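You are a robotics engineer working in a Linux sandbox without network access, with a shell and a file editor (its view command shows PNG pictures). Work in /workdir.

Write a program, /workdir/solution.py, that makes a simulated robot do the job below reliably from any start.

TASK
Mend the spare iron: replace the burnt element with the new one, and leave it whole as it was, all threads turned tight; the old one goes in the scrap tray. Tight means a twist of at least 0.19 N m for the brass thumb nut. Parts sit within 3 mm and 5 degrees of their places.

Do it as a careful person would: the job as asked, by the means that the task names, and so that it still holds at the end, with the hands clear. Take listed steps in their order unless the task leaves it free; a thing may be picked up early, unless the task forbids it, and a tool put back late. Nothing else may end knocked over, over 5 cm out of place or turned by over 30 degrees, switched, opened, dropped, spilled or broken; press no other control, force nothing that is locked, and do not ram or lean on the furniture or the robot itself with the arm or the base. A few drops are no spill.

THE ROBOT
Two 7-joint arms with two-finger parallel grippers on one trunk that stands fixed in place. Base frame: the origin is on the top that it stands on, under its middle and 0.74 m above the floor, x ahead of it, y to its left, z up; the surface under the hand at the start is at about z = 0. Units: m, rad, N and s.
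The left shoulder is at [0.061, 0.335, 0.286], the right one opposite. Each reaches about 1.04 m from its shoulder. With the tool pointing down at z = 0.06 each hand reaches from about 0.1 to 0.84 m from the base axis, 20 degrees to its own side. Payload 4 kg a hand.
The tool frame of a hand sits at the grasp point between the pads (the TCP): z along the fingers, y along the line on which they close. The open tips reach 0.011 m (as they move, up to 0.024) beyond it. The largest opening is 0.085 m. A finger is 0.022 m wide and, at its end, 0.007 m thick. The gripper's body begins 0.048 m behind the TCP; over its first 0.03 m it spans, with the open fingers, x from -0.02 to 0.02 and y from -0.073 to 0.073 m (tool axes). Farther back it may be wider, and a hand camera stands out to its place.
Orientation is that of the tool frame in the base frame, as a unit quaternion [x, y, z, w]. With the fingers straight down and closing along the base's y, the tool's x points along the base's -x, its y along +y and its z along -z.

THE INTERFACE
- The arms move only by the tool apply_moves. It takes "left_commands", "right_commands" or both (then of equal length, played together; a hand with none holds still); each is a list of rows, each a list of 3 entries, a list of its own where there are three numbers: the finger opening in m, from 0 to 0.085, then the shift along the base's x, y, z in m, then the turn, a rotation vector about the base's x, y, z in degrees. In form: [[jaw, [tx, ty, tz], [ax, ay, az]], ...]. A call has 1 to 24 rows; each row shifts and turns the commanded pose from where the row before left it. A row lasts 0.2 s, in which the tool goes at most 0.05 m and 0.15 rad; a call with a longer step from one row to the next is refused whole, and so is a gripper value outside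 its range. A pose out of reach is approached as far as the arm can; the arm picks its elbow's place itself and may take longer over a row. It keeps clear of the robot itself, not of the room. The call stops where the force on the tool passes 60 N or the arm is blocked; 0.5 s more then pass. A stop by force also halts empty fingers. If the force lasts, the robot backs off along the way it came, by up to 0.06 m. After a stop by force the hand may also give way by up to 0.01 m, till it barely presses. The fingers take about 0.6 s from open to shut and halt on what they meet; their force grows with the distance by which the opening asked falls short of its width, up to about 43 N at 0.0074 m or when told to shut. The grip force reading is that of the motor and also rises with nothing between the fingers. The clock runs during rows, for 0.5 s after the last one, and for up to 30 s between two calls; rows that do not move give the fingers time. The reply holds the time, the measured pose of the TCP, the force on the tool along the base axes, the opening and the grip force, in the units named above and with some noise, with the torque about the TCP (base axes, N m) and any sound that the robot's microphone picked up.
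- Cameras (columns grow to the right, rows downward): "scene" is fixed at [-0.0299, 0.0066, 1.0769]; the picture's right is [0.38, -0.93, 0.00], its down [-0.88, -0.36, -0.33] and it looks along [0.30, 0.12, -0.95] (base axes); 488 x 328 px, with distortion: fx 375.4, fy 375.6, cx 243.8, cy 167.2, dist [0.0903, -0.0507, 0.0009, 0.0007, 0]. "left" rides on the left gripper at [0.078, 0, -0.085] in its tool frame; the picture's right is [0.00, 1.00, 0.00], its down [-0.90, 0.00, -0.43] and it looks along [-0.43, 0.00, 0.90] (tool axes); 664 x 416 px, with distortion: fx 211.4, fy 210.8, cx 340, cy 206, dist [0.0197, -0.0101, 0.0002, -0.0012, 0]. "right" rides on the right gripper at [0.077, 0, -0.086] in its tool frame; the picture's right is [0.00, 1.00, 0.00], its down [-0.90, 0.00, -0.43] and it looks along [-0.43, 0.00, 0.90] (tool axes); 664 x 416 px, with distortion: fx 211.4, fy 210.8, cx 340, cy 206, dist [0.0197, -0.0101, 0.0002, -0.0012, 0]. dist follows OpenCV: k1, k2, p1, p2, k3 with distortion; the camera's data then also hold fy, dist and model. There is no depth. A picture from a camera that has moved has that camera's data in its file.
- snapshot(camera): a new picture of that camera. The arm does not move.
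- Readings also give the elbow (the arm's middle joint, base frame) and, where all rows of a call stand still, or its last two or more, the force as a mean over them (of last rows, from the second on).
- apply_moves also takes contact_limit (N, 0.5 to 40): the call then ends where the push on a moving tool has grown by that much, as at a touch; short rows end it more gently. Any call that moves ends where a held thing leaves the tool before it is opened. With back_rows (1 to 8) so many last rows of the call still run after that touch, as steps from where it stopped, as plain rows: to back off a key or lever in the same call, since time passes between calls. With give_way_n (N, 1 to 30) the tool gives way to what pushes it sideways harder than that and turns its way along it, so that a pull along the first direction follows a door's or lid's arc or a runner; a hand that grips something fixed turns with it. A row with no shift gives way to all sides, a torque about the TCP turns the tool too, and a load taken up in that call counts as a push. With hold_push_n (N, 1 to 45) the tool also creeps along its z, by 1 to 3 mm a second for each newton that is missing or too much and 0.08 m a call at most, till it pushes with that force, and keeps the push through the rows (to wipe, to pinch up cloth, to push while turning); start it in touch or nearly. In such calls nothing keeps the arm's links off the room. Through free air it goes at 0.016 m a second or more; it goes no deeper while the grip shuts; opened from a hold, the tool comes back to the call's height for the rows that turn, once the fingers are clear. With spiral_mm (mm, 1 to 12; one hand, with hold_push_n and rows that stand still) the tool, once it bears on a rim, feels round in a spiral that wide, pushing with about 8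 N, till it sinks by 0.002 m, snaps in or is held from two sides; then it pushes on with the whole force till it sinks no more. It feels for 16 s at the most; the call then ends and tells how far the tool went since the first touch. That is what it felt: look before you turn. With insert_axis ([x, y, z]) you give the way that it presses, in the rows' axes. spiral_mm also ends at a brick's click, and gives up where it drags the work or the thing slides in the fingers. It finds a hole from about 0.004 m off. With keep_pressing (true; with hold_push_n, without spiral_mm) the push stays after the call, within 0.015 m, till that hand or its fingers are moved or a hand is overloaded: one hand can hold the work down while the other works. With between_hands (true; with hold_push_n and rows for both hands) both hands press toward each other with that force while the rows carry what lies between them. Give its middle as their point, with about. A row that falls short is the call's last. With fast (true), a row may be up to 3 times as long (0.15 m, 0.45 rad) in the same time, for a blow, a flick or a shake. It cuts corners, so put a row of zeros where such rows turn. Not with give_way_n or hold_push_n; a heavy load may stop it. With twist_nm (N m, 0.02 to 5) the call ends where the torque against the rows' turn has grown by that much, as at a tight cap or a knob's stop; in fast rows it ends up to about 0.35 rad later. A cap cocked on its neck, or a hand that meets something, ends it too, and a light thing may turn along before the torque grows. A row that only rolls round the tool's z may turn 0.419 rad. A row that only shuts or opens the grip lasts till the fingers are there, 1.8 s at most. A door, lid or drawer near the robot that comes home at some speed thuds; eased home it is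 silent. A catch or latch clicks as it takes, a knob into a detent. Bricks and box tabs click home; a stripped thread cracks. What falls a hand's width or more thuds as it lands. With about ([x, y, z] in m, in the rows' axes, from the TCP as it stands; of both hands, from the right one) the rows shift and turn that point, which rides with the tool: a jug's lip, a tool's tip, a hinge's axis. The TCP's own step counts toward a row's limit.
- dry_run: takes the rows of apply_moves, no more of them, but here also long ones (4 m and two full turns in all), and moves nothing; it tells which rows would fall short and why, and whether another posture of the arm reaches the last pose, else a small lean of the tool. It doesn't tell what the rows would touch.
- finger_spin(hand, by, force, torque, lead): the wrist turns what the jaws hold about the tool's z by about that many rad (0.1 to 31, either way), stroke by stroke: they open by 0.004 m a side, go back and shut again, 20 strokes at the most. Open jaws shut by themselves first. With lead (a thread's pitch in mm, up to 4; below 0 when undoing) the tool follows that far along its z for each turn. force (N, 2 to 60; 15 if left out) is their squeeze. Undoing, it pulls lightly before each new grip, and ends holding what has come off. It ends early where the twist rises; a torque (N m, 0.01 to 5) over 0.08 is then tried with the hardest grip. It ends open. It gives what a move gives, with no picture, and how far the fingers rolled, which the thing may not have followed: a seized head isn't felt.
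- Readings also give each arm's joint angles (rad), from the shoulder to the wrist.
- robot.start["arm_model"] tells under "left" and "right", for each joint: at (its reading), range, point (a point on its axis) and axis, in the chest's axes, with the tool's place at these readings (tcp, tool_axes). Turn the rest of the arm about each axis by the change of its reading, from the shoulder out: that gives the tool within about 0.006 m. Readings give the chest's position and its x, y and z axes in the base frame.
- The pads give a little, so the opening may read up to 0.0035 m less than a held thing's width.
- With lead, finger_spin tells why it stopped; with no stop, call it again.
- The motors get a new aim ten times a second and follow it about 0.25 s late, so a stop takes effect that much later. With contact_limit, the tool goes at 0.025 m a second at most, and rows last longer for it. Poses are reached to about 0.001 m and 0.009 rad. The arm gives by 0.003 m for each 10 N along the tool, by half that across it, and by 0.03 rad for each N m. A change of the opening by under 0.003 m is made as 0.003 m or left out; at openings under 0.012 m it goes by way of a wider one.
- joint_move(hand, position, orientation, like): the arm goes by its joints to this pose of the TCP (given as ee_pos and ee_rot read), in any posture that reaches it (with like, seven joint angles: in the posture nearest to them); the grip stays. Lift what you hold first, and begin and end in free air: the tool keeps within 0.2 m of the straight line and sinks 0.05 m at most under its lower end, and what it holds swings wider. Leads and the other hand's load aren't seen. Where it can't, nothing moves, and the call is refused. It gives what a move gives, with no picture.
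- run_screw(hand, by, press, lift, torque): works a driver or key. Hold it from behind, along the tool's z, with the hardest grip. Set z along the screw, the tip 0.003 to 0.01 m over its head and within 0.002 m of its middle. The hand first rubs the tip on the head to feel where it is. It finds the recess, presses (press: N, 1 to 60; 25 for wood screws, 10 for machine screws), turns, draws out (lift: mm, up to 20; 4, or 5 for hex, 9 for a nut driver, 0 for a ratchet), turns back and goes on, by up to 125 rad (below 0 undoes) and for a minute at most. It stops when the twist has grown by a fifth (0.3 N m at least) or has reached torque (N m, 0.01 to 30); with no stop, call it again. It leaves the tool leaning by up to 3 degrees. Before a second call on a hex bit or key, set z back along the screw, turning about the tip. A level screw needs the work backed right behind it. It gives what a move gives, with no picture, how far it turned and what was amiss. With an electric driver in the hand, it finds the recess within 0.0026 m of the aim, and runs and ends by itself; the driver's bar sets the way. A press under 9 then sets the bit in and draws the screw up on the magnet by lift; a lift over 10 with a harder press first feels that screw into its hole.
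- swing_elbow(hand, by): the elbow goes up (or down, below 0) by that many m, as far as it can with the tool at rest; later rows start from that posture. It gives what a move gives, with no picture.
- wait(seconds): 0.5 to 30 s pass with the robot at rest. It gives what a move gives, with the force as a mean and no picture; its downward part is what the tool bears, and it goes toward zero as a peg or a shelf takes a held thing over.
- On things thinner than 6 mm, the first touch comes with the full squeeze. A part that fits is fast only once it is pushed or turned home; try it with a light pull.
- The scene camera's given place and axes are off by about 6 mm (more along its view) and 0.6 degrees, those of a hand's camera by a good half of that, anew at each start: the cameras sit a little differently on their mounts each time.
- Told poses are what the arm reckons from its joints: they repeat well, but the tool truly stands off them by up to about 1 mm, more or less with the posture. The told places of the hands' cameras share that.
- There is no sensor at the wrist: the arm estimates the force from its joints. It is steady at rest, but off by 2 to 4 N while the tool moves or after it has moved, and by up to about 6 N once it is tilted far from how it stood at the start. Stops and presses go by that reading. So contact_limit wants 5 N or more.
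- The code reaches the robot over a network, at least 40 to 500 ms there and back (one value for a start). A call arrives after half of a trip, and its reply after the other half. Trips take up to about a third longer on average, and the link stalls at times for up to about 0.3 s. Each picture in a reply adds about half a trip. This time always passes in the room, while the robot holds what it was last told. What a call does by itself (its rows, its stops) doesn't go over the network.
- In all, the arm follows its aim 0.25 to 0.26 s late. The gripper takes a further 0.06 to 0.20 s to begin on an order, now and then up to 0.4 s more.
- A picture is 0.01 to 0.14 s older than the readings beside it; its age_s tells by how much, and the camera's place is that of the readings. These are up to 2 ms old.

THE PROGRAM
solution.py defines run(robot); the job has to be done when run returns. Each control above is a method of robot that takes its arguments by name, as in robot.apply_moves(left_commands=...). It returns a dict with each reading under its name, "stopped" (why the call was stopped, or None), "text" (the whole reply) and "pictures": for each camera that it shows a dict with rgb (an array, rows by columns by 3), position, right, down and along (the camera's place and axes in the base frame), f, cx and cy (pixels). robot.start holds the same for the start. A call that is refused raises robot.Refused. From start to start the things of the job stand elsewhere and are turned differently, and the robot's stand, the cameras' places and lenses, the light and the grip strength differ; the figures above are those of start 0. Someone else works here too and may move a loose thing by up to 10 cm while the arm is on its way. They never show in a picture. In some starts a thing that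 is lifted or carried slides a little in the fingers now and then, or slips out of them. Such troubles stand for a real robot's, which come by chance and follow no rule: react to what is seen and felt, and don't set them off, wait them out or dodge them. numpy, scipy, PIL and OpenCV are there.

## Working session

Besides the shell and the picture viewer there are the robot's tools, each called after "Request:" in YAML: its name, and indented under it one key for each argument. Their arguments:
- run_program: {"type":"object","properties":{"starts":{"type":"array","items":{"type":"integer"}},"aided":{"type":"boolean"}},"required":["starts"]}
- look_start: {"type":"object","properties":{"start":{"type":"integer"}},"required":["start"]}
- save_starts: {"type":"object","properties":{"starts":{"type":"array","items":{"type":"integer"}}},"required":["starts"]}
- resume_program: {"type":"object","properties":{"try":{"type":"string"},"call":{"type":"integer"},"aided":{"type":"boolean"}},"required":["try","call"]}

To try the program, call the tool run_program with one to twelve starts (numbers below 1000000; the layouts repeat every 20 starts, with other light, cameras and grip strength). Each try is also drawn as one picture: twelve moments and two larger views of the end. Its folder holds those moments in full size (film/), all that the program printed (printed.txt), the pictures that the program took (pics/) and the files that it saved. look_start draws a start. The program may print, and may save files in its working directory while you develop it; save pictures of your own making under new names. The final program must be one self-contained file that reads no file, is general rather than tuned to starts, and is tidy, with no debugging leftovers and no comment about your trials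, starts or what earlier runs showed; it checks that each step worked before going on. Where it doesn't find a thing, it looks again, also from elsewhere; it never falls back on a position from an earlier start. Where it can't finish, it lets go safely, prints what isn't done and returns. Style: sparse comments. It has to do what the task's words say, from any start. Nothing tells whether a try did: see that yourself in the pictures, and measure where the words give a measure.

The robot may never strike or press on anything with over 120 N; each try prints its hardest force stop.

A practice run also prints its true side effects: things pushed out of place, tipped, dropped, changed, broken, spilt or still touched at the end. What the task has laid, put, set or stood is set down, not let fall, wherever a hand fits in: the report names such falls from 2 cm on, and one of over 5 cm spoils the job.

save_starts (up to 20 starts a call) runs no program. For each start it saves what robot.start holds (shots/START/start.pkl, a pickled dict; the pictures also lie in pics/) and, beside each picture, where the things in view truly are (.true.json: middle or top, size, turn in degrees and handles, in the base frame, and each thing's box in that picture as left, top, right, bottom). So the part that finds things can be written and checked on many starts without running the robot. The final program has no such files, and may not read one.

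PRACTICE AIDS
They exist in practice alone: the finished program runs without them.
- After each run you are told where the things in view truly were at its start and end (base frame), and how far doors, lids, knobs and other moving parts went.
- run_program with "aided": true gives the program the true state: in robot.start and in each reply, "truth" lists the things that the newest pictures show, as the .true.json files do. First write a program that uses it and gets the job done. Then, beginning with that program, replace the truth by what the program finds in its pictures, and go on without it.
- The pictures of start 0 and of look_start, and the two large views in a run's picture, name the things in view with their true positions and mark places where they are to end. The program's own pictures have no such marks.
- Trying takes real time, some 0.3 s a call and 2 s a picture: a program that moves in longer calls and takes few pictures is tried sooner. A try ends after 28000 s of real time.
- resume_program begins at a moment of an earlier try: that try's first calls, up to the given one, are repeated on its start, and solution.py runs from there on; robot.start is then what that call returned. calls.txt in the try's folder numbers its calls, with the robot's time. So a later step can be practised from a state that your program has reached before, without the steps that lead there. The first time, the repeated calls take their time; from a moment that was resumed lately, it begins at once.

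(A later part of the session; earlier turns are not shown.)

```bash
cd /workdir; cat src/g_job.py
```

```text
# ---------------------------------------------------------------- the job

STROKE = 270
TILTS = range(-20, 31, 5)
TRIAL_SHIFTS = [(0, 0), (0, 0), (0, 1), (0, -1), (1, 0), (-1, 0), (1, 1), (-1, -1), (1, -1), (-1, 1)]


class Job(Bench):
    def steps(self):
        return [('look over the bench', self.survey, ()),
                *((f'take the {nut.name} off', self.unscrew, (nut,)) for nut in NUTS),
                *((f'take the {part.name} off', self.take_off, (part,)) for part in (COVER, PLATE)),
                ('put the burnt element in the scrap tray', self.scrap, ()),
                *((f'fit the {part.name}', self.put_on, (part,)) for part in (NEW, PLATE, COVER)),
                *((f'screw the {nut.name} on tight', self.screw_on, (nut,)) for nut in NUTS)]

    def aside(self, part):
        """Where the part had best wait: the nuts on the mat beside the nose, the large parts behind the iron."""
        if part not in NUTS:
            return (self.iron @ Pose([*{COVER: (-0.125, 0.15), PLATE: (0.135, 0.145)}.get(part, (0.3, 0)), 0])).level(0)
        other = self.where[other_nut(part)]
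        spots = [(self.iron @ Pose([0.228, y, 0])).level(MAT_TOP) for y in (0.05, -0.05)]
        return max(spots, key=lambda spot: min(0.07, gap(spot, other)[0]))

    def fetch(self, part, targets):
        """Picks the part up in a way that suits one of the targets. Returns the arm and that target."""
        ways = ((0, 180), TILTS) if part in (BURNT, NEW) else ()
        for _ in range(6):
            arm, grip, target, direct = self.plan(part, targets, *ways)
            if not direct:
                turns = (0, 90, 180, 270) if part in (BURNT, NEW) else (0, 180)
                arm, grip, _, _ = self.plan(part, [self.where[part]], turns, TILTS)
                if arm.comfort(self.where[part] @ grip) < 0.05:
                    self.lost = part
                    raise Trouble(f'the {part.name} is out of reach')
            if self.take(arm, part, grip):
                self.lift(arm)
                if direct:
                    return arm, target
                self.put_aside(arm)
        raise Trouble(f'the {part.name} could not be picked up')

    def put_aside(self, arm):
        """Sets the load down out of the way; a nut comes to lie as upright as the grip allows."""
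        part, grips = arm.load, []
        wish = self.aside(part)
        if part in NUTS:
            rest = resting(part, arm.hold)[0]
            if rest.tilt < 20 and (rest @ arm.hold.inv()).tilt > 170:
                return self.set_down(arm, Pose(wish.p, yaw=(hand_at(wish.p, 180) @ arm.hold).yaw))
            if rest.tilt > 20:
                next_hand = hand_at(rest.at(NUT_HEAD), azimuth(-rest.R[:, 2] + [MM, 0, 0]), -30) @ Pose([0, 0, -TIPS])
                grips.append(rest.inv() @ next_hand)
            wish = Pose([0.42, wish.p[1] / 2, 0], yaw=180) @ rest.moved(-rest.p * [1, 1, 0])
        self.set_down(arm, self.free_spot(arm, wish, *grips))

    def take_off(self, part):
        arm, _ = self.fetch(part, [self.aside(part)])
        self.put_aside(arm)

    @staticmethod
    def look_past(arm):
        return arm.look().without(arm.load.at(arm.pose @ arm.hold, 0.004))

    def scrap(self):
        def places():
            return [self.where[TRAY].at_height(TRAY_FLOOR) @ Pose([0, 0, 0], yaw=yaw) @ Pose(-BURNT.middle)
                    for yaw in (0, 180)]

        if self.refit(TRAY, [next(self.lookouts(self.where[TRAY].p))]) is None:
            self.search(TRAY)
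        arm, target = self.fetch(BURNT, places())
        self.travel(arm, self.hand_for(arm, target, 0.05))
        view = self.look_past(arm)
        if self.refit(TRAY, [view]) is None:
            self.travel(arm, arm.eased(arm.aim.at_height(TRAVEL_HEIGHT).moved([0.08, 0, 0])))
            if not self.pick_out(TRAY, [view, self.look_past(arm)]):
                raise Trouble('the scrap tray has gone')
        self.set_down(arm, min(places(), key=lambda place: gap(place, target)[1]))
        inside = self.where[TRAY].inv().at(self.where[BURNT].at(BURNT.footprint))
        if np.any(abs(inside).max(0) > (0.132, 0.0695, 0.01)):
            raise Trouble('the burnt element does not lie flat in the tray')

    def sight_iron(self, arm):
        """Measures the soleplate from either side, past the load."""
        hand = self.hand_for(arm, self.iron.at_height(STUD_TOP + 0.018))
        self.travel(arm, hand)
        views = []
        for side in (-1, 1):
            arm.go(arm.eased(hand.moved(self.iron.R @ [0, side * 0.065, 0])))
            views.append(self.look_past(arm))
        arm.go(hand)
        result = settle(views, SOLE, self.iron, LEVEL)
        if not result.sure(0.55):
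            raise Trouble('the soleplate is not where it was')
        self.move_iron(result.pose)

    def put_on(self, part):
        arm, _ = self.fetch(part, [self.home(part)])
        self.sight_iron(arm)
        place = self.iron
        for ledge, shift in ((STUD_TOP, 0.0012), (SHANK_TOP, 0.0007)):
            place = self.get_past(arm, place.at_height(ledge - part.entry), shift)
        if arm.feel(self.hand_for(arm, place.at_height(part.seat), -0.001), 12) > 0.004:
            raise Trouble(f'the {part.name} does not go down')
        self.release(arm)
        view = arm.look()
        self.where[part] = self.home(part)
        moved = self.refit(part, [view])
        if moved is None or moved > 0.003 or part is not COVER and not fit([view], SOLE, self.iron, LEVEL).sure():
            self.lost = part
            raise Trouble(f'the {part.name} does not sit in its place')

    def get_past(self, arm, ledge, shift):
        """Lowers the load past a ledge of both studs, trying to each side if it catches. Returns where it fits."""
        caught = np.array([True, True])
        self.check_hold(arm)
        for along, across in TRIAL_SHIFTS:
            heel, nose = shift * across * caught
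            target = ledge @ Pose([shift * along, heel, 0], yaw=np.degrees((nose - heel) / HOLES[1, 0]))
            arm.go(self.hand_for(arm, target, 0.006), 0.005)
            self.check_hold(arm)
            arm.go(self.hand_for(arm, target, 0.003))
            arm.feel(self.hand_for(arm, target, -0.007), 6)
            caught = self.check_hold(arm).at(HOLES)[:, 2] > ledge.p[2] - 0.0035
            if not caught.any():
                return target
        raise Trouble(f'the {arm.load.name} does not go onto the studs')

    def over_nut(self, arm, nut, roll, height=0.0):
        point = self.where[nut].p.clip([-1, -1, nut.seat], 1)
        return arm.rolled(point + (nut.grip[2] + TIPS + height) * UP, roll)

    def fit_nut(self, nut, views):
        result = settle(views, nut.shape, self.where[nut], UPRIGHT, 0.002)
        if result.met < 0.45:
            self.lost = nut
            raise Trouble(f'the {nut.name} is not on its stud')
        self.where[nut] = result.pose
        return result.pose.p[2]

    def close_in(self, arm, nut, way):
        """Brings the open fingers round a nut on its stud."""
        self.use(arm).grip(NUT_WIDTH + 0.01)
        self.travel(arm, self.over_nut(arm, nut, -way * 40, 0.06))
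        view = arm.look()
        arm.spin(-way * (STROKE / 2 - 40))
        self.fit_nut(nut, [view, arm.look()])
        arm.go(self.over_nut(arm, nut, -way * STROKE / 2, 0.02))
        if arm.feel(self.over_nut(arm, nut, -way * STROKE / 2)) > 0.003:
            arm.rise(0.05)
            raise Trouble(f'something is in the way of the {nut.name}')

    def regrip(self, arm, nut, way):
        """Rolls the open hand back for a stroke. Returns the nut's height.

        The hand keeps its place unless the nut is well off it: following every reading would drag the iron along.
        """
        arm.grip(NUT_WIDTH + 0.007)
        back = -way * STROKE / 2 - arm.roll(arm.aim)
        if abs(back) > 15:
            arm.spin(back)
        height = self.fit_nut(nut, [arm.look()])
        shift = self.over_nut(arm, nut, 0).p - arm.aim.p
        shift[:2] *= np.hypot(*shift[:2]) > 0.0025
        if np.linalg.norm(shift) > 0.001:
            arm.go(arm.aim.moved(shift))
        return height

    def unscrew(self, nut):
        if not self.on_iron(nut):
            return self.put_aside(self.fetch_nut(nut))
        arm = self.handiest(self.home(nut).p, self.aside(nut).p)
        self.close_in(arm, nut, 1)
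        first = height = self.regrip(arm, nut, 1)
        for count in range(20):
            arm.grip(0 if height < first + 0.001 else NUT_WIDTH - 0.003)
            arm.spin(STROKE)
            if (count >= 8 or first > THREAD_TOP - 0.0015) and self.comes_off(arm):
                break
            height = self.regrip(arm, nut, 1)
        else:
            raise Trouble(f'the {nut.name} does not come off')
        arm.load, arm.hold, arm.girth = nut, grip_on(nut).inv(), arm.width
        self.lift(arm)
        self.put_aside(arm)

    @staticmethod
    def comes_off(arm):
        """Pulls lightly at the nut."""
        arm.grip(0)
        before, weight = arm.pose, arm.weigh()
        arm.rise(0.003)
        if weight - arm.weigh() < 4 and arm.pose.p[2] - before.p[2] > 0.002:
            return True
        arm.rise(-0.003)
        return False

    def fetch_nut(self, nut, for_stud=False):
        """Picks up a loose nut squarely, first turning it over or moving it into the open if need be."""
        for _ in range(8):
            arm, grip, ready = self.plan_nut(nut, self.handiest(self.home(nut).p, self.aside(nut).p))
            if ready and for_stud:
                self.sight_cover(arm)
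            if self.take(arm, nut, grip):
                self.lift(arm)
                if ready:
                    return arm
                self.put_aside(arm)
        raise Trouble(f'the {nut.name} could not be picked up')

    def sight_cover(self, arm):
        if self.refit(COVER, self.look_round(self.iron.at(COVER.middle), 0.15, arm)) is None:
            raise Trouble('the cover cannot be made out')
        self.move_iron(self.where[COVER])
        self.where[COVER] = self.home(COVER)

    def start_nut(self, arm, nut):
        """Sets the held nut on its stud."""
        stud = self.home(nut).p
        for _ in range(4):
            target = Pose([*stud[:2], STUD_TOP], yaw=(arm.rolled(stud, STROKE / 2) @ arm.hold).yaw)
            self.carry(arm, target, 0.03)
            arm.go(self.hand_for(arm, target, 0.004), 0.015)
            arm.feel(self.hand_for(arm, target.at_height(THREAD_TOP - 0.0005)), 6)
            pose = self.check_hold(arm)
            caught = pose.p[2] > THREAD_TOP + 0.0015
            if caught:
                caught = 'sank' not in (arm.follow([arm.aim] * 2, hold_push_n=6, spiral_mm=3) or '')
                arm.aim = arm.pose
                pose = self.check_hold(arm)
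            if not caught and np.hypot(*(pose.p - stud)[:2]) < 0.007 and pose.p[2] > THREAD_TOP - 0.003:
                return
            arm.rise(0.02)
        raise Trouble(f'the {nut.name} does not go onto its stud')

    def screw_on(self, nut):
        if self.on_iron(nut):
            arm = self.handiest(self.home(nut).p)
            self.close_in(arm, nut, -1)
        else:
            arm = self.fetch_nut(nut, for_stud=True)
            self.start_nut(arm, nut)
            arm.spin(-STROKE)
            pose = self.check_hold(arm)
            self.where[nut], arm.load = pose.level(pose.p[2]), None
        height = np.inf
        for count in range(24):
            last, height = height, self.regrip(arm, nut, -1)
            stalled = last - height < 0.0003
            if stalled and height < nut.seat + 0.003:
                if self.tighten(arm):
                    arm.grip(NUT_WIDTH + 0.007)
                    return arm.back_off(0.05)
            else:
                arm.grip(NUT_WIDTH - 0.003)
                if stalled or not count:
                    arm.rise(-0.001)
                arm.spin(-STROKE)
        raise Trouble(f'the {nut.name} does not get tight')

    @staticmethod
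    def tighten(arm):
        """Turns the nut with the hardest grip. Returns whether it then resists the twist asked for."""
        arm.grip(0)
        arm.spin(-90)
        arm.grip(NUT_WIDTH + 0.007)
        stopped = arm.call('finger_spin', hand=arm.side, by=1.0, torque=0.22, lead=1)
        arm.jaw = arm.width
        return 'rose' in (stopped or '')

    def free_hands(self):
        """Sets down whatever is held and takes the hand up."""
        arm = self.busy
        if arm is None:
            return
        if arm.load:
            try:
                arm.check_load()
                arm.rise(max(0.0, self.clearing(arm)), 0.008)
                self.put_aside(arm)
            except Trouble:
                self.give_up_load(arm)
        arm.grip(max(arm.jaw, min(arm.width + 0.008, WIDE_OPEN)))
        if arm.balks:
            arm.straighten()
        arm.rise(max(0.0, TRAVEL_HEIGHT - arm.aim.p[2]))

    def give_up_load(self, arm):
        """Notes where the load fell, or lowers one that cannot be made out until it touches and lets it go."""
        if arm.load and arm.width > 0.005:
            arm.girth, pose = arm.width, arm.pose @ arm.hold
            spot = self.free_spot(arm, pose.moved(-arm.load.at(pose)[0][:, 2].min() * UP))
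            self.travel(arm, self.hand_for(arm, spot, 0.06))
            arm.feel(self.hand_for(arm, spot))
            self.lost = arm.load
            self.release(arm)
        elif arm.load:
            pose = arm.pose @ arm.hold
            spots = pose.at(arm.load.spots)
            fall = np.min(spots[:, 2] - self.heights(arm.load)[cell(spots)])
            self.where[arm.load] = pose.moved(-max(0, fall) * UP)
            self.lost, arm.load = arm.load, None

    def recover(self):
        self.free_hands()
        if self.iron and self.lost in (None, *NUTS):
            self.find_iron()
        if self.lost:
            self.search(self.lost)
            self.lost = None


def attempt(job, name, step, arguments, tries=7):
    for arm in job.arms:
        arm.balks = 0
    for count in range(tries):
        try:
            if count:
                job.recover()
            step(*arguments)
            return True
        except Trouble as trouble:
            print(f'Trying to {name}: {trouble}.')
    return False


def run(robot):
    job = Job(robot)
    steps = job.steps()
    for index, (name, step, arguments) in enumerate(steps):
        if not attempt(job, name, step, arguments):
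            print('Not done:', '; '.join(name for name, _, _ in steps[index:]))
            break
    else:
        print('The iron is mended.')
    attempt(job, 'take the hands away', job.free_hands, ())
```

```bash
cd /workdir; cat src/e_arm.py; cat src/a_head.py
```

```text
# ---------------------------------------------------------------- the arms

DOWN = np.diag([-1.0, 1.0, -1.0])
UPPER_ARM, FOREARM, HAND, TIPS = 0.4208, 0.3143, 0.3095, 0.024
TRAVEL_HEIGHT, WIDE_OPEN = 0.18, 0.085
STILL = [0.0, 0.0, 0.0]
HAND_CORNERS = np.array([(x, side * y, z) for side in (1, -1)
                         for x, y, z in ((0, 0.03, 0.02), (0, 0.075, -0.048), (0.1, 0.02, -0.07))])


def hand_at(point, yaw, tilt=0):
    return Pose(point, rot_z(yaw) @ rot_y(tilt) @ DOWN)


def grip_on(part, turn=0, tilt=0):
    """The hand's pose in the part's frame. Unturned, the camera is on the heel's side; tilt leans away from it."""
    lean = np.radians(tilt)
    tips = part.grip + rot_z(turn) @ [-0.006 * np.tan(lean), 0, 0.011 * abs(np.sin(lean))]
    return hand_at(tips, turn, tilt) @ Pose([0, 0, -TIPS])


def hand_points(opening):
    """Corners of the gripper, its camera and the wrist, in the tool frame."""
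    wrist = [(x, y, z) for z in (-0.1, -0.15, -0.2, -0.25) for x, y in circle(0, 0, 0.048, 6)]
    camera = [(x, y, -0.07) for x in (0.06, 0.1) for y in (-0.025, 0, 0.025)]
    return np.vstack([*gripper_bodies(opening), wrist, camera])


def resting(nut, hold):
    """The most upright pose on the table in which a nut held like this can be let go, and its drawbacks."""
    options = []
    for tilt in range(-30, 46, 5):
        hand = hand_at(STILL, 0, tilt)
        pose = hand @ hold
        floor, attitude = nut.at(pose)[0][:, 2].min(), 90 * round(pose.tilt / 90)
        fall = max(0, floor + 0.002 - hand.at([[-0.011, 0, TIPS], [0.011, 0, TIPS]])[:, 2].min())
        lean = abs(pose.tilt - attitude)
        drawbacks = attitude / 60 + (lean / 22) ** 4 + lean / 100 + 0.1 * fall / MM + abs(tilt) / 600
        options.append((pose.moved((fall - floor) * UP), drawbacks))
    return min(options, key=lambda option: option[1])


def nut_grips():
    """Grips across a nut's rim from any side and by its faces, each with its worth."""
    ways = [hand_at(NUT_HEAD, 0, tilt) for tilt in range(0, 360, 15)]
    ways += [Pose(0.007 * UP, rot([side * np.pi / 2, 0, 0]) @ DOWN) for side in (1, -1)]
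    head = NUT_HEAD + np.outer(np.linspace(-0.005, 0.005, 11), UP)
    for way, x, z in itertools.product(ways, (0, -3, 3, -6, 6), (5, 3, 1, -1, -2)):
        grip = way @ Pose([x * MM, 0, z * MM - TIPS])
        across, _, deep = grip.inv().at(head).T
        covered = np.clip(np.minimum(0.011 - abs(across), TIPS - deep) / 0.003, 0, 1).mean()
        if covered > 0.3:
            yield grip, 0.8 * covered - 0.02 * abs(x) - resting(NUTS[0], grip.inv())[1]


def azimuth(v):
    return np.degrees(np.arctan2(v[1], v[0]))


def gap(a, b):
    """The distance and the angle between two poses."""
    return np.linalg.norm(a.p - b.p), np.degrees(np.linalg.norm(rotvec(a.R @ b.R.T)))


def near(a, b, distance, angle):
    return all(np.less(gap(a, b), (distance, angle)))


def between(a, b, share):
    return Pose(a.p + (b.p - a.p) * share, rot(rotvec(b.R @ a.R.T) * share) @ a.R)


def line(a, b, step=0.04):
    distance, angle = gap(a, b)
    count = int(max(distance / step, angle / 7.5)) + 1
    return [between(a, b, s) for s in np.arange(1, count + 1) / count]


def within_reach(wrist):
    """Places of the wrist, from the shoulder, that are easy to reach and near these."""
    x, y, z = wrist.T
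    least = np.sqrt(np.maximum(0.27 ** 2, 0.37 ** 2 - (z - UPPER_ARM) ** 2))
    most = np.sqrt(np.maximum(0.68 ** 2 - z ** 2, 0.16))
    scale = np.clip(np.hypot(x, y), least, most) / np.hypot(x, y)
    return np.array([x * scale, y * scale, z]).T


def rows_along(places, turns):
    """Poses along a finely sampled way, a row's length apart."""
    angles = np.degrees((turns[1:] * turns[:-1].inv()).magnitude())
    effort = np.cumsum([0, *np.maximum(np.linalg.norm(np.diff(places, axis=0), axis=1) / 0.038, angles / 7) + 1e-6])
    marks = np.linspace(0, effort[-1], int(effort[-1]) + 2)
    points = np.array([np.interp(marks, effort, column) for column in places.T]).T
    return [Pose(point, R) for point, R in zip(points, Slerp(effort, turns)(marks).as_matrix())]


class Arm:
    """One arm. pose is where the hand is measured to be, aim where it was told to go."""

    def __init__(self, robot, side):
        self.robot, self.side = robot, side
        self.sign = 1 if side == 'left' else -1
        points = np.array(robot.start['arm_model'][side]['point'])
        self.shoulder = robot.start['chest position'] + np.array([*points[0, :2], points[1, 2]])
        self.mount = np.zeros(6)
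        self.load, self.hold, self.girth = None, None, None
        self.balks = 0
        self.note(robot.start)
        self.aim, self.jaw = self.pose, min(self.width, WIDE_OPEN)

    def note(self, reply):
        def reading(name):
            return np.array(reply[f'{self.side}_{name}'], float)

        self.pose = Pose(reading('ee_pos'), Rotation.from_quat(reading('ee_rot')).as_matrix())
        self.width, self.joints, self.elbow = float(reading('grip_width')), reading('joint angles'), reading('elbow')
        self.force = reading('mean force' if f'{self.side}_mean force' in reply else 'wrist_force')

    def call(self, control, aim=None, **arguments):
        """Runs one of the robot's controls, which should end at the aim. Returns why it was stopped, if it was."""
        try:
            reply = getattr(self.robot, control)(**arguments)
        except self.robot.Refused as refusal:
            raise Trouble(f'the robot refused: {refusal}') from None
        self.note(reply)
        self.aim = aim if aim and not reply['stopped'] and near(aim, self.pose, 0.0025, 2) else self.pose
        return reply['stopped']

    def wrist(self, pose):
        return pose.p - HAND * pose.R[:, 2] - self.shoulder

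    def roll(self, pose):
        """How far the hand is rolled from the middle of its range."""
        return (pose.yaw - azimuth(self.wrist(pose))) % 360 - 180

    def rolled(self, point, roll):
        return hand_at(point, azimuth(point - self.shoulder) + roll - 180)

    def comfort(self, *poses):
        """1 where all the poses are easy to reach, 0 at the arm's limits. An arm that has balked grows warier."""
        worst, other = np.inf, np.array([0.02, -2 * self.shoulder[1]])
        for pose in poses:
            wrist = self.wrist(pose)
            stretch, fold = np.linalg.norm(wrist), np.linalg.norm(wrist - UPPER_ARM * UP)
            nearest = wrist[:2] * np.clip(other @ wrist[:2] / (wrist[:2] @ wrist[:2]), 0, 1)
            twist, pitch, roll = np.abs(np.degrees(self.posture(pose)[4:]))
            pitch = max(pitch, np.degrees(self.posture(self.eased(pose.at_height(TRAVEL_HEIGHT)))[5]))
            worst = min(worst, (stretch - 0.24) / 0.07, (0.72 - stretch) / 0.07, (fold - 0.32) / 0.06,
                        (np.linalg.norm(other - nearest) - 0.11) / 0.05,
                        (100 - twist) / 25, (114 - pitch) / 12, (172 - roll) / 25)
        return min(1.0, worst - 0.25 * min(self.balks, 2))

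    def comfort_over(self, *points):
        return self.comfort(*(self.rolled(point + height * UP, 0) for point in points for height in (TIPS, 0.08)))

    def eased(self, pose):
        """A pose near this one that is easy to reach."""
        pose = pose.moved(within_reach(self.wrist(pose)) - self.wrist(pose))
        roll = self.roll(pose)
        return pose.turned(np.clip(roll, -165, 165) - roll)

    def posture(self, pose):
        """The joint angles with the elbow up."""
        wrist, a, b = self.wrist(pose), UPPER_ARM, FOREARM
        stretch = min(0.73, max(0.2, np.linalg.norm(wrist), abs(wrist[2])))
        lean = np.arccos(wrist[2] / stretch) - np.arccos((a * a + stretch ** 2 - b * b) / (2 * a * stretch))
        bend = np.pi - np.arccos((a * a + b * b - stretch ** 2) / (2 * a * b))
        turn = np.arctan2(wrist[1], wrist[0])
        hand = (rot(turn * UP) @ rot([0, lean + bend, 0])).T @ pose.R
        twist, roll = np.arctan2(hand[1, 2], hand[0, 2]), np.arctan2(hand[2, 1], hand[2, 0])
        return np.array([-self.sign * turn, lean, 0, bend, self.sign * twist, np.arccos(hand[2, 2]), -self.sign * roll])

    def follow(self, path, **options):
        """Moves through the poses, one to a row. Returns why it was stopped, if it was."""
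        for first in range(0, len(path), 24):
            poses = [self.aim] + path[first:first + 24]
            shifts = np.diff(np.round([pose.p - self.aim.p for pose in poses], 4), axis=0).round(4)
            turns = [np.degrees(rotvec(b.R @ a.R.T)).round(3) for a, b in zip(poses, poses[1:])]
            rows = [[self.jaw, shift.tolist(), turn.tolist()] for shift, turn in zip(shifts, turns)]
            stopped = self.call('apply_moves', poses[-1], **{f'{self.side}_commands': rows}, **options)
            if stopped:
                return stopped
            if shifts.any() or np.any(turns):
                self.aim = between(self.aim, self.pose, 0.2)
            if not near(self.aim, poses[-1], 0.012, 2):
                return 'it fell short'
        return None

    def glide(self, path):
        stopped = self.follow(path)
        if stopped:
            self.check_load()
            self.balks += 1
            raise Trouble(f'the {self.side} arm was stopped: {stopped}')

    def go(self, target, step=0.04):
        for _ in range(3):
            self.glide(line(self.aim, target, step))
            if near(self.pose, target, 0.0025, 2):
                return
        self.balks += 1
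        raise Trouble(f'the {self.side} arm falls short of {target.p.round(3)}')

    def feel(self, target, limit=8):
        """Goes to the target unless it touches something twice at the same place. Returns how far it fell short."""
        last = None
        for _ in range(5):
            start, way = self.aim, target.p - self.aim.p
            if not self.follow(line(start, target, 0.004), contact_limit=limit):
                return 0.0
            self.check_load()
            self.aim = between(start, target, np.clip((self.pose.p - start.p) @ way / (way @ way), 0, 1))
            short = np.linalg.norm(target.p - self.aim.p)
            if short < 0.002 or last is not None and abs(short - last) < 0.0015:
                break
            last = short
            self.rise(-0.003 * np.sign(way[2]))
        return short

    def rise(self, height, step=0.02):
        self.glide(line(self.aim, self.aim.moved(height * UP), step))

    def back_off(self, distance):
        self.glide(line(self.aim, self.aim @ Pose([0, 0, -distance]), 0.02))

    def spin(self, degrees):
        count = int(abs(degrees) / 23) + 1
        self.glide([self.aim.turned(degrees * (k + 1) / count) for k in range(count)])

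    def route(self, target, height, detour):
        """The hand's places and orientations on a way round the shoulder at this height.

        detour moves two points of the straight way: the wrist along x, y and z, and the roll.
        """
        roll = self.roll(self.aim)
        roll += 360 * round((-self.sign * np.degrees(self.joints[6]) - roll) / 360)
        knots = np.linspace([*self.wrist(self.aim), roll], [*self.wrist(target), self.roll(target)], 4)
        knots[1:3] = (knots[1:3] + detour).clip([0.1, -1, -1, -165], [1, 1, 1, 165])
        s = np.linspace(0, 1, 91)
        way = np.array([np.interp(s, np.linspace(0, 1, 4), column) for column in knots.T]).T
        leans = Slerp([0, 1], Rotation.from_matrix([end.turned(-end.yaw).R for end in (self.aim, target)]))(s)
        way[:, 2] = np.maximum(way[:, 2], height - HAND * leans.apply(UP)[:, 2] - self.shoulder[2])
        wrists = within_reach(way[:, :3])
        turns = Rotation.from_rotvec(np.outer(azimuth(wrists.T) + way[:, 3] - 180, UP), degrees=True) * leans
        return self.shoulder + wrists + HAND * turns.apply(UP), turns

    def raise_elbow(self):
        low = self.shoulder[2] + UPPER_ARM * np.cos(self.posture(self.pose)[1]) - self.elbow[2]
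        if low > 0.015:
            self.call('swing_elbow', hand=self.side, by=float(low))

    def contorted(self):
        return self.joints[5] < 0 or self.joints[1] < 0 < self.posture(self.pose)[1]

    def unfold(self):
        """Brings the raised arm into an easy posture."""
        target = hand_at([0.38, self.sign * 0.35, 0.25], 180)
        try:
            self.call('joint_move', hand=self.side, position=target.p.tolist(), like=self.posture(target).tolist(),
                      orientation=Rotation.from_matrix(target.R).as_quat().tolist())
        except Trouble:
            self.go(self.eased(target.at_height(self.pose.p[2])))

    def straighten(self):
        """Takes the empty hand up, easing the wrist if it has to, and unfolds the arm."""
        above = self.aim.at_height(0.25)
        if self.follow(line(self.aim, above, 0.02)):
            yaw = above.yaw + 0.25 * self.sign * np.degrees(self.joints[6])
            self.follow(line(self.aim, self.eased(hand_at(above.p, yaw))))
        if self.pose.p[2] > 0.2:
            self.unfold()

    def grip(self, jaw):
        if jaw != self.jaw:
            self.jaw = float(jaw)
            self.follow([self.aim])

    def weigh(self):
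        self.follow([self.aim] * 3)
        return self.force[2]

    def check_load(self):
        if self.load and abs(self.width - self.girth) > 0.006:
            raise Trouble(f'the {self.load.name} slipped')

    def look(self):
        picture = self.robot.snapshot(camera=self.side)['pictures'][self.side]
        return View(picture, self.pose, self.width, self.mount)
"""Replaces the burnt element of the spare iron and screws the iron together again."""
import collections
import copy
import functools
import itertools

import cv2
import numpy as np
from scipy.spatial.transform import Rotation, Slerp

MM = 0.001
UP = np.array([0.0, 0.0, 1.0])


class Trouble(Exception):
    """A step did not work."""


def unit(v):
    return v / (np.linalg.norm(v, axis=-1, keepdims=True) + 1e-12)


def wrap(degrees):
    return (degrees + 180) % 360 - 180


def rot(vector):
    return cv2.Rodrigues(np.asarray(vector, float))[0]


def rotvec(R):
    return Rotation.from_matrix(R).as_rotvec()


def rot_z(degrees):
    return rot(UP * np.radians(degrees))


def rot_y(degrees):
    return rot([0, np.radians(degrees), 0])


class Pose:
    def __init__(self, p, R=None, yaw=0.0):
        self.p = np.array(p, float)
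        self.R = rot_z(yaw) if R is None else R

    def __matmul__(self, other):
        return Pose(self.at(other.p), self.R @ other.R)

    def at(self, points):
        return np.asarray(points, float) @ self.R.T + self.p

    def inv(self):
        return Pose(-self.R.T @ self.p, self.R.T)

    def moved(self, shift):
        return Pose(self.p + shift, self.R)

    def at_height(self, z):
        return Pose([self.p[0], self.p[1], z], self.R)

    def turned(self, degrees):
        return Pose(self.p, rot_z(degrees) @ self.R)

    def level(self, z):
        return Pose([self.p[0], self.p[1], z], yaw=self.yaw)

    @property
    def yaw(self):
        return np.degrees(np.arctan2(-self.R[0, 1], self.R[1, 1]))

    @property
    def tilt(self):
        return np.degrees(np.arccos(np.clip(self.R[2, 2], -1, 1)))
```

```bash
cd /workdir; cat src/f_bench.py
```

```text
# ---------------------------------------------------------------- the bench

LOOKOUTS = [(0.35, 0.33), (0.35, -0.33), (0.33, 0.1), (0.33, -0.1), (0.26, -0.6), (0.26, 0.6)]
MAP_MIDDLE, MAP_REACH, MAP_STEP = np.array([0.3, 0.0, 0.0]), 0.7, 0.002
WIDEST_DETOUR = np.array([0.1, 0.1, 0, 90])
POST = prism(circle(0, 0, 60), 0, 400)
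NUT_GRIPS = list(nut_grips())


def cell(points):
    """The rows and columns of points in the table's map."""
    index = ((np.asarray(points)[..., :2] - MAP_MIDDLE[:2] + MAP_REACH) / MAP_STEP).round().astype(int)
    index = index.clip(0, round(2 * MAP_REACH / MAP_STEP))
    return index[..., 1], index[..., 0]


def paint(image, points, value):
    cv2.fillConvexPoly(image, cv2.convexHull(np.stack(cell(points)[::-1], 1).astype(np.int32)), value)


def distances(image):
    return cv2.distanceTransform(image.astype(np.uint8), cv2.DIST_L2, 5) * MAP_STEP


def in_sight(heights, eye, point):
    ray = np.linspace(point, eye, 60)
    return np.all(heights[cell(ray)] < ray[:, 2])


def sunk(points, places, turns, heights):
    """How deep these points of a thing lie in what is under them, for each of many poses."""
    points = places[:, None] + points @ turns.inv().as_matrix()
    return np.quantile(heights[cell(points)] - points[..., 2], 0.97, axis=1)


def other_nut(nut):
    return NUTS[1 - NUTS.index(nut)]


def apart(part, a, b):
    """The farthest that a point of the part lies between two poses."""
    if part in NUTS:
        return np.linalg.norm(a.p - b.p)
    return np.linalg.norm(a.at(part.footprint) - b.at(part.footprint), axis=1).max()


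class Bench:
    """Knows where things are, and moves them."""

    def __init__(self, robot):
        self.arms = [Arm(robot, 'left'), Arm(robot, 'right')]
        self.busy = None
        self.lost = None
        self.where = {}
        self.iron = None
        self.table = np.ones((cell([9, 9])[0] + 1,) * 2, np.uint8)

    def use(self, arm):
        other, self.busy = self.busy, arm
        if other not in (None, arm):
            self.travel(other, hand_at([0.26, other.sign * 0.66, 0.24], other.sign * 60 - 180))
        return arm

    def heights(self, held=None, margin=0.0):
        """A map of how high things stand. What is neither table nor known is taken to rise steeply."""
        image = np.minimum(0.3, 3 * distances(1 - self.table))
        image[:, :cell(MAP_MIDDLE + 0.1)[1]] = 0
        bodies = [body for part, pose in self.where.items() if part is not held for body in part.at(pose)]
        bodies += [POST + base * [1, 1, 0] for base in (UP, *(arm.shoulder for arm in self.arms))]
        if self.iron:
            bodies += [self.iron.at(body) for body in SOLE_BODIES]
        for body in sorted(bodies, key=lambda body: body[:, 2].max()):
            paint(image, body, body[:, 2].max())
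        return cv2.dilate(image, disc(margin / MAP_STEP))

    def travel(self, arm, target):
        """Takes the hand and its load over everything to the target; a load stays as low as is safe."""
        if near(arm.aim.at_height(0), target.at_height(0), 0.02, 20):
            return arm.go(target)
        if arm.contorted() and not arm.load:
            arm.straighten()
        corners, levels = HAND_CORNERS, [TRAVEL_HEIGHT]
        if arm.load:
            corners = np.vstack([corners, arm.hold.at(arm.load.spots)])
            levels = max(-(corners @ end.R[2]).min() for end in (arm.aim, target)) + np.array([0.085, 0.12, 0.15])
        heights = self.heights(arm.load, 0.025)
        best = np.inf, None, None
        for k, level in sorted(itertools.product(range(300), levels), key=lambda way: way[0] + 2500 * way[1]):
            places, turns = arm.route(target, level, CHANCE.normal(size=(2, 4)) * WIDEST_DETOUR * k / 300)
            points = places[:, None] + corners @ turns.inv().as_matrix()
            strides = np.linalg.norm(np.gradient(points, axis=0), axis=2) / 0.004
            depth = np.max(strides * (heights[cell(points)] + 0.012 - points[..., 2]).clip(0), 1).sum()
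            if depth < 0.9 * best[0]:
                best = depth, places, turns
            if depth < 0.01:
                break
        path = [arm.aim] + rows_along(*best[1:])
        arm.glide([pose for a, b in zip(path, path[1:]) for pose in line(a, b)])
        arm.raise_elbow()
        if not near(arm.pose, target, 0.002, 1.5):
            arm.go(target)

    def lookouts(self, point):
        """Views of the table from over a point, then from one place after another."""
        for x, y in [point[:2], *sorted(LOOKOUTS, key=lambda spot: np.hypot(*(point[:2] - spot)))]:
            arm = self.use(min(self.arms, key=lambda arm: abs(y - arm.shoulder[1]) - 0.3 * (arm is self.busy)))
            arm.grip(WIDE_OPEN)
            self.travel(arm, arm.eased(hand_at([np.clip(x, 0.2, 0.36), y, 0.2], 180)))
            yield arm.look()

    def handiest(self, *points):
        """The arm that works best at all these points."""
        return max(self.arms, key=lambda arm: arm.comfort_over(*points) + 0.05 * (arm is self.busy))

    def look_round(self, point, height, arm=None):
        """Views of a point from three sides, from this height over it or as much more as keeps the hand clear."""
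        arm, views = self.use(arm or self.handiest(point)), []
        arm.grip(WIDE_OPEN)
        heights = self.heights(margin=0.02)
        for roll in np.array([-115, 0, 115]) + CHANCE.uniform(-35, 35):
            hand = arm.eased(arm.rolled(point + height * UP, roll))
            points = hand.at(hand_points(WIDE_OPEN))
            self.travel(arm, hand.moved(np.clip(heights[cell(points)] + 0.015 - points[:, 2], 0, 0.12).max() * UP))
            views.append(arm.look())
        return views

    def survey(self):
        views = {}
        for arm in self.arms:
            arm.unfold()
            views[arm] = [arm.look()]
        self.busy = self.arms[0]
        seen = [view for own in views.values() for view in own]
        more = self.lookouts(MAP_MIDDLE)
        while not (found := candidates(seen, MAT, 0, MAP_MIDDLE, 0.35, range(0, 180, 4))):
            seen.append(next(more, None))
            if seen[-1] is None:
                raise Trouble('the mat is nowhere to be seen')
        self.where = {MAT: found[0][0]}
        for arm in self.arms[::-1]:
            self.calibrate(self.use(arm), views[arm])
        self.iron = self.iron_on(self.where[MAT], views[self.busy][1:])
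        if self.iron is None:
            raise Trouble('the iron is not on its mat')
        for part in (BURNT, PLATE, COVER, *NUTS):
            self.where[part] = self.home(part)
        seen = [view for own in views.values() for view in own]
        for part in (TRAY, NEW):
            if not self.pick_out(part, seen):
                self.search(part)
        self.map_table(seen)

    def calibrate(self, arm, views):
        for _ in range(3):
            mat = self.where[MAT]
            for shift, yaw, tilt in (((0, -0.02, 0.18), -90, 0), ((0.05, 0, 0.19), 180, 20), ((0, 0.03, 0.18), 95, 0)):
                self.travel(arm, arm.eased(hand_at(mat.p + shift, yaw, tilt)))
                views.append(arm.look())
            found = candidates(views[-3:], MAT, 0, mat.p, 0.15, range(0, 180, 2))
            if found:
                mount, self.where[MAT], met = calibrate(views, found[0][0])
                if met > 120:
                    arm.mount = mount
                    return
            del views[1:]
        raise Trouble(f'the {arm.side} camera does not make out the mat')

    @staticmethod
    def iron_on(mat, views):
        best = best_of(settle(views, COVER.shape, mat.turned(yaw) @ Pose([-0.103, 0, COVER.seat]), FLAT)
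                       for yaw in (0, 180))
        return best.pose.level(SOLE_TOP) if best.met > 0.45 else None

    def find_iron(self):
        shape, z = (COVER.shape, COVER.seat) if self.on_iron(COVER) else (SOLE, SOLE_TOP)
        for view in self.lookouts(self.iron.at(COVER.middle)):
            result = settle([view], shape, self.iron.at_height(z), FLAT)
            if not result.sure():
                turns = Rotation.from_rotvec(np.outer(CHANCE.normal(self.iron.yaw, 15, 20000), UP), degrees=True)
                middles = self.iron.at_height(z).at(COVER.middle + CHANCE.uniform(-0.11, 0.11, (20000, 3)) * [1, 1, 0])
                results = rummage([view], shape, middles - turns.apply(COVER.middle), turns, FLAT)
                result = max(results, key=lambda result: result.met * min(result.shown, 0.4))
            if result.sure():
                stayed = self.match(MAT, [view], self.where[MAT])
                self.move_iron(result.pose)
                self.where[MAT] = best_of([stayed, self.match(MAT, [view], self.where[MAT])]).pose.level(0)
                return
        raise Trouble('the iron is nowhere to be seen')

    def move_iron(self, pose):
        """Brings the iron's pose up to date, and with it that of all that is on it."""
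        pose = pose.level(SOLE_TOP)
        for part in [part for part in self.where if part is MAT or part is not TRAY and self.on_iron(part)]:
            self.where[part] = pose @ self.iron.inv() @ self.where[part]
        self.iron = pose

    def home(self, part):
        """The part's place on the iron."""
        hole = HOLES[NUTS.index(part)] if part in NUTS else HOLES[0]
        return (self.iron @ Pose(hole)).at_height(part.seat)

    def on_iron(self, part):
        return apart(part, self.where[part], self.home(part)) < 0.012 and self.where[part].tilt < 20

    def hide(self, views, parts):
        bodies = [body for part in parts for body in part.at(self.where[part], 0.008)]
        return [view.without(bodies) for view in views]

    def map_table(self, views):
        """Marks where the table is, bare or under the known things."""
        bare = colour_map(self.hide(views, self.where), 'bare', 0, MAP_MIDDLE, MAP_REACH, MAP_STEP)[0]
        table = (bare > 0.1).astype(np.uint8)
        for part, pose in self.where.items():
            paint(table, part.at(pose, 0.015)[0], 1)
        table = cv2.morphologyEx(cv2.medianBlur(table, 5), cv2.MORPH_OPEN, disc(0.015 / MAP_STEP))
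        regions = cv2.connectedComponents(table)[1]
        self.table = (regions == regions[cell(self.where[MAT].p)]).astype(np.uint8)

    def pick_out(self, part, views):
        """Looks for the part lying flat, all over these views."""
        def clarity(view):
            points = pose.at(part.shape.points)
            return view.shows(view.project(points)).mean() ** 2 / np.linalg.norm(points.mean(0) - view.camera.p)

        beneath = (MAT, TRAY) if part is BURNT else (MAT,)
        others = [other for other in self.where if other not in (part, *beneath)]
        yaws = range(0, 180 if part is TRAY else 360, 4)
        found = []
        for pose, score in candidates(self.hide(views, others), part, 0, MAP_MIDDLE, 0.6, yaws):
            view = max(views, key=clarity)
            result = self.match(part, [view], pose) if score > 0.35 else Fit()
            if result.sure() and result.shown > 0.35 and not self.mistaken(part, result.pose, view):
                found.append((score + result.met, result.pose))
                if score + result.met > 1.4:
                    break
        if found:
            self.where[part] = max(found, key=lambda entry: entry[0])[1]
        return bool(found)

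    def make_out(self, part, views):
        """Looks for a large part round its last place, lying flat or leaning in any way on what is there."""
        outer, last, count = self.heights(part), self.where[part], 40000
        inner = cv2.erode(outer, disc(4))
        angles = CHANCE.uniform(-1, 1, (count, 3)) * [0, 45, 80] * CHANCE.random((count, 1)) ** 0.5
        angles[:, 0] = CHANCE.normal(last.yaw, 12, count)
        turns = Rotation.from_euler('ZYX', angles, degrees=True)
        places = last.at(part.middle) + CHANCE.normal(0, 0.025, (count, 3)) - turns.apply(part.middle)
        for k, heights in enumerate((inner, outer)):
            places[k::2, 2] += sunk(part.border, places[k::2], turns[k::2], heights)
        places[:, 2] += CHANCE.uniform(-0.15, 0.045, count).clip(0)
        results = [result for result in rummage(views, part.shape, places, turns, FALLEN)
                   if sunk(part.border, result.pose.p[None], Rotation.from_matrix(result.pose.R[None]), inner) < 0.005]
        poses = [best_of(results).pose] if results else []
        poses += [self.where[part]] if self.pick_out(part, views) else []
        result = best_of(self.match(part, views, pose) for pose in poses)
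        if result.sure(0.52):
            self.where[part] = result.pose
        return result.sure(0.52)

    def spot_nut(self, nut, views):
        """Takes a close look at whatever brass these views show."""
        heights, found, tried = self.heights(nut), [], []
        for view in self.hide(views, [other_nut(nut)]):
            for z in (0.005, nut.seat):
                found += [(score, pose.p) for pose, score in candidates([view], nut, z, MAP_MIDDLE, 0.6, [0])
                          if self.table[cell(pose.p)] and (heights[cell(pose.p)] > 0.04) == (z > 0.04)]
        for _, point in sorted(found, key=lambda entry: -entry[0]):
            fresh = all(np.linalg.norm(point - other) > 0.02 for other in tried)
            if fresh and len(tried) < 3 and self.handiest(point).comfort_over(point) > -0.3:
                tried.append(point)
                if self.inspect(nut, self.look_round(point, 0.08), point):
                    return True
        return False

    def inspect(self, nut, views, point):
        """Works out where exactly a nut lies near the point, and which way up."""
        def plausible(places, turns):
            points = places[:, None] + corners @ turns.inv().as_matrix()
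            on_brass = sum(view.sample(cv2.erode(brass_in(view), disc(1)), view.project(points)) for view in views)
            depth = (floor[cell(points)].clip(0, MAT_TOP) - points[..., 2]).max(1)
            return on_brass.sum(1) - 10 * (depth / MM).clip(1)

        floor, corners, count = cv2.erode(self.heights(nut), disc(1)), np.vstack(NUT_BODIES), 12000
        clear = [view for view in views if in_sight(floor, view.camera.p, point + 0.02 * UP)]
        views = clear if len(clear) > 1 else views
        tilts = CHANCE.choice([0, 90, 90, 180], count) + CHANCE.normal(0, 25, count) * (CHANCE.random(count) < 0.4)
        turns = Rotation.from_euler('ZY', np.transpose([CHANCE.uniform(0, 360, count), tilts]), degrees=True)
        places = point + NUT_HEAD + CHANCE.normal(0, 0.007, (count, 3)) - turns.apply(NUT_HEAD)
        places[::2, 2] += sunk(corners, places[::2], turns[::2], floor)
        results = rummage(views, nut.shape, places, turns, TUMBLED, plausible)
        pose = max(results, key=lambda result: result.met + 2 * nut_overlap(views, result.pose)).pose
        attitude = 90 * round(pose.tilt / 90)
        turn = rot_z(azimuth(pose.R[:, 2])) @ rot_y(attitude if abs(pose.tilt - attitude) < 12 else pose.tilt)
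        result = self.match(nut, views, Pose(pose.at(NUT_HEAD), turn) @ Pose(-NUT_HEAD))
        found = result.sure() and apart(nut, result.pose, self.where[other_nut(nut)]) > 0.012
        if found:
            self.where[nut] = result.pose
        return found

    @staticmethod
    def mistaken(part, pose, view):
        """Whether what lies there has the colour of the other element."""
        if part not in (BURNT, NEW):
            return False
        scorched = colour_map([view], 'scorched', pose.p[2], pose.at(part.middle), 0.025, 0.002)[0].mean()
        return scorched < -0.5 if part is BURNT else scorched > 0.5

    def search(self, part):
        """Looks for the part round its last place, then all over the table."""
        point = self.where[part].at(part.middle) * [1, 1, 0] if part in self.where else MAP_MIDDLE
        fresh, views, lookouts = self.look_round(point.clip([0.25, -1, 0]), 0.2), [], self.lookouts(point)
        if part in self.where and part not in (TRAY, *NUTS) and self.make_out(part, fresh):
            return
        while fresh:
            views += fresh
            if self.spot_nut(part, fresh) if part in NUTS else self.pick_out(part, views):
                return
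            fresh = list(itertools.islice(lookouts, 1))
        raise Trouble(f'the {part.name} is nowhere to be seen')

    def free_spot(self, arm, wish, *grips):
        """The place nearest to the wish where the load has room, and so has the hand in this grip and these others."""
        part = arm.load
        heights, low = self.heights(part, 0.012), distances((self.heights(part) < 0.001) & (self.table > 0))
        ticks = np.arange(-0.5, 0.5, 0.005)
        shifts = np.array([(x, y, 0) for x in ticks for y in ticks if abs(x) < 0.3])
        shifts = shifts[np.argsort(np.linalg.norm(shifts, axis=1))]
        for turn in (0, 45, -45, 90, -90, 135, -135, 180):
            place = Pose(wish.at(part.middle), yaw=turn) @ Pose(-wish.at(part.middle)) @ wish
            hands = [place @ grip for grip in (arm.hold.inv(), *grips)]
            points = np.vstack([hand.at(hand_points(arm.girth + 0.022)) for hand in hands])
            room = shifts[low[cell(place.at(part.spots) + shifts[:, None])].min(1) > 0.015]
            for shift in room[np.all(heights[cell(points + room[:, None])] <= (points[:, 2] - 0.01).clip(0), 1)]:
                if arm.comfort(*(hand.moved(shift + z * UP) for hand in hands for z in (0, 0.06))) > 0.4:
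                    return place.moved(shift)
        raise Trouble(f'there is no room for the {part.name}')

    def plan(self, part, targets, turns=(0,), tilts=(0,)):
        """The arm, grip and target that make the easiest way from where the part lies, and whether that way is open."""
        def merit(arm, turn, tilt, target):
            grip = grip_on(part, turn, tilt)
            ends = [pose @ grip for pose in (self.where[part], target)]
            comfort = arm.comfort(*ends, *(end.moved(0.055 * UP) for end in ends))
            points = ends[0].at(hand_points(part.girth(grip) + 0.022))
            room = min(0, np.min(points[:, 2] + 0.005 - heights[cell(points)]))
            ease = min(comfort, 0.5) + 0.1 * comfort - 0.012 * abs(tilt) - 0.02 * bool(turn) + 0.03 * (arm is self.busy)
            return comfort > 0.05, room, ease

        heights = self.heights(part, 0.008)
        best = max(itertools.product(self.arms, turns, tilts, targets), key=lambda option: merit(*option))
        return best[0], grip_on(part, *best[1:3]), best[3], merit(*best)[:2] == (True, 0)

    def plan_nut(self, nut, handy):
        """The arm and grip that best let the nut be stood upright, and whether the handy arm then holds it squarely."""
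        def square(arm, grip):
            return arm is handy and grip.tilt > 179 and np.hypot(*grip.p[:2]) < MM

        def merit(arm, grip, worth):
            hand = self.where[nut] @ grip
            points = hand.at(hand_points(nut.girth(grip) + 0.012))
            clash = sum(cost * np.any(heights[cell(points)] + 0.0025 > points[:, 2]) for heights, cost in maps)
            comfort = min(0.4, arm.comfort(hand, hand.moved(0.055 * UP)))
            ease = 4 * comfort + hand.tilt / 600 - abs(arm.roll(hand)) / 2000
            return worth - clash + ease + 0.3 * (arm is handy) + (clash < 1 and square(arm, grip))

        maps = [(self.heights(nut, margin), cost) for margin, cost in ((0, 6), (0.002, 1.8), (0.006, 0.15))]
        grips = [(Pose(STILL, yaw=yaw) @ grip, worth) for yaw in range(0, 360, 15) for grip, worth in NUT_GRIPS]
        grips = [(grip, worth) for grip, worth in grips if (self.where[nut] @ grip).tilt > 148]
        arm, grip, _ = max(((arm, *way) for way in grips for arm in self.arms), key=lambda option: merit(*option))
        return arm, grip, square(arm, grip)

    @staticmethod
    def match(part, views, pose):
        """Fits the part as it was, or else as leaning otherwise."""
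        if part in NUTS:
            place, met, shown = settle(views, part.shape.turned(pose.R), Pose(pose.p), RESTING)
            pose = Pose(place.p, pose.R)
            return Fit(pose, max(met, (met + nut_overlap(views, pose)) / 2), shown)
        if part is COVER:
            views = [view.without([pose.at(COVER_BAR)]) for view in views]
        result = settle(views, part.shape, pose, LEVEL)
        if 0.25 < result.met < 0.7:
            loose = settle(views, part.shape, pose, LOOSE)
            result = loose if loose.met > result.met + 0.12 else result
        pose, met, shown = result
        return Fit(pose if pose.tilt > 2 else pose.level(pose.at(part.grip * [1, 1, 0])[2]), met, shown)

    def refit(self, part, views):
        """Brings the part's pose up to date. Returns how far it has moved, or None if it is not there."""
        result = self.match(part, views, self.where[part])
        moved = apart(part, self.where[part], result.pose)
        if not result.sure():
            return 0.0 if result.sure(0.42) and moved < 0.002 else None
        self.where[part] = result.pose
        return moved

    def take(self, arm, part, grip):
        """Grips the part. Returns False if it has turned up somewhere else instead."""
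        self.use(arm).grip(part.girth(grip) + (0.012 if part in NUTS else 0.022))
        for distance in (0.05, 0.0):
            for _ in range(3):
                target = self.where[part] @ grip @ Pose([0, 0, -distance])
                if distance:
                    self.travel(arm, target)
                elif arm.feel(target) > 0.003:
                    arm.back_off(0.05)
                    self.lost = part
                    raise Trouble(f'something is in the way of the {part.name}')
                moved = self.refit(part, [arm.look()])
                if moved is None or moved > 0.008:
                    arm.back_off(0.05 - distance)
                    if moved is None or part in NUTS:
                        self.search(part)
                    return False
                if moved < 0.004 if distance else near(arm.pose, self.where[part] @ grip, 0.0015, 1):
                    break
        arm.grip(0)
        if abs(arm.width - part.girth(grip)) > 0.004:
            arm.grip(part.girth(grip) + 0.012)
            arm.back_off(0.05)
            self.lost = part
            raise Trouble(f'the fingers missed the {part.name}')
        arm.load, arm.hold, arm.girth = part, grip.inv(), arm.width
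        return True

    def check_hold(self, arm):
        """Measures how the part sits in the fingers, where it may have slid down or tipped. Returns its pose."""
        def merit(result):
            return (result.met - 0.35) * result.shown

        def guess(slide, tip=0):
            return (arm.pose @ Pose(STILL, rot_y(tip)) @ arm.hold).moved(-slide * MM * UP)

        arm.check_load()
        part, view = arm.load, arm.look()
        if part in NUTS:
            fits = (settle([view], part.held, guess(slide), PINCHED, 0.003) for slide in (0, 3, 6, 9, -3))
        else:
            view = view.without(self.where[MAT].at(bar) for bar in MAT_RIM)
            spread = (3, 2, 2, 3 if part is COVER else 0.1, 3, 1)
            fits = (fit([view], part.held, guess(slide, tip), spread, (4, 3, 2, 2))
                    for slide in (0, 4, 8, 12, 16, 20, -5) for tip in (0, -2, 2, -4, 4, -7, 7))
        result = next(fits)
        while result.met < (0.72 if part in NUTS else 0.8) and (other := next(fits, None)):
            result = other if merit(other) > merit(result) + 0.015 else result
        if not result.sure():
            raise Trouble(f'the {part.name} is not where the fingers should hold it')
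        arm.hold, self.where[part] = arm.pose.inv() @ result.pose, result.pose
        return result.pose

    def clearing(self, arm):
        """How far the load has to rise to clear the studs, or else what it lies on."""
        body = arm.load.at(arm.pose @ arm.hold)[0]
        by_studs = np.linalg.norm((self.iron.at(HOLES)[:, None] - body)[..., :2], axis=2).min() < 0.05
        return (STUD_TOP + 0.015 if by_studs else 0.04) - body[:, 2].min()

    def lift(self, arm):
        part, start, height = arm.load, arm.aim, max(0.018, self.clearing(arm))
        covers = part is PLATE and self.on_iron(part)
        if arm.feel(start.moved(0.015 * UP), 20) > 0.003:
            self.put_back(arm, start)
            raise Trouble(f'the {part.name} is stuck')
        if covers and self.element_clings(arm):
            self.put_back(arm, start)
            raise Trouble(f'the element clings to the {part.name}')
        arm.rise(height - 0.015, 0.008)
        self.check_hold(arm)

    def element_clings(self, arm):
        """Whether the element's block, seen through the plate's window, has come up with the plate."""
        view, plate = arm.look(), arm.pose @ arm.hold
        stayed, followed = (fit([view], BLOCK, plate.at_height(z), (1, 1, 1, 0.01, 0.01, 0.01), (4, 3, 2, 2)).met
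                            for z in (SOLE_TOP, plate.p[2] - 0.003))
        return followed > max(stayed + 0.1, 0.6)

    def put_back(self, arm, start):
        arm.feel(start)
        self.release(arm)

    def release(self, arm):
        part, arm.load = arm.load, None
        self.where[part] = arm.pose @ arm.hold
        arm.grip(arm.width + (0.008 if part in NUTS else 0.014))
        arm.back_off(0.05)

    def carry(self, arm, target, height):
        """Brings the load to this height over the target pose and measures the hold there."""
        self.travel(arm, self.hand_for(arm, target, height))
        self.check_hold(arm)

    @staticmethod
    def hand_for(arm, target, height=0.0):
        return (target @ arm.hold.inv()).moved(height * UP)

    def set_down(self, arm, target):
        part = arm.load
        self.carry(arm, target, 0.04)
        arm.go(self.hand_for(arm, target, 0.037))
        short = arm.feel(self.hand_for(arm, target, -0.001))
        if short > 0.005 and (self.check_hold(arm).at(part.middle) - target.at(part.middle))[2] > 0.004:
            paint(self.table, part.at(target)[0], 0)
            raise Trouble(f'something lies where the {part.name} was to go')
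        self.release(arm)
        self.where[part] = target.level(self.heights(part)[cell(target.at(part.middle))])
        if target.tilt > 20 or arm.pose.tilt < 140 or self.refit(part, [arm.look()]) is None:
            self.search(part)
```

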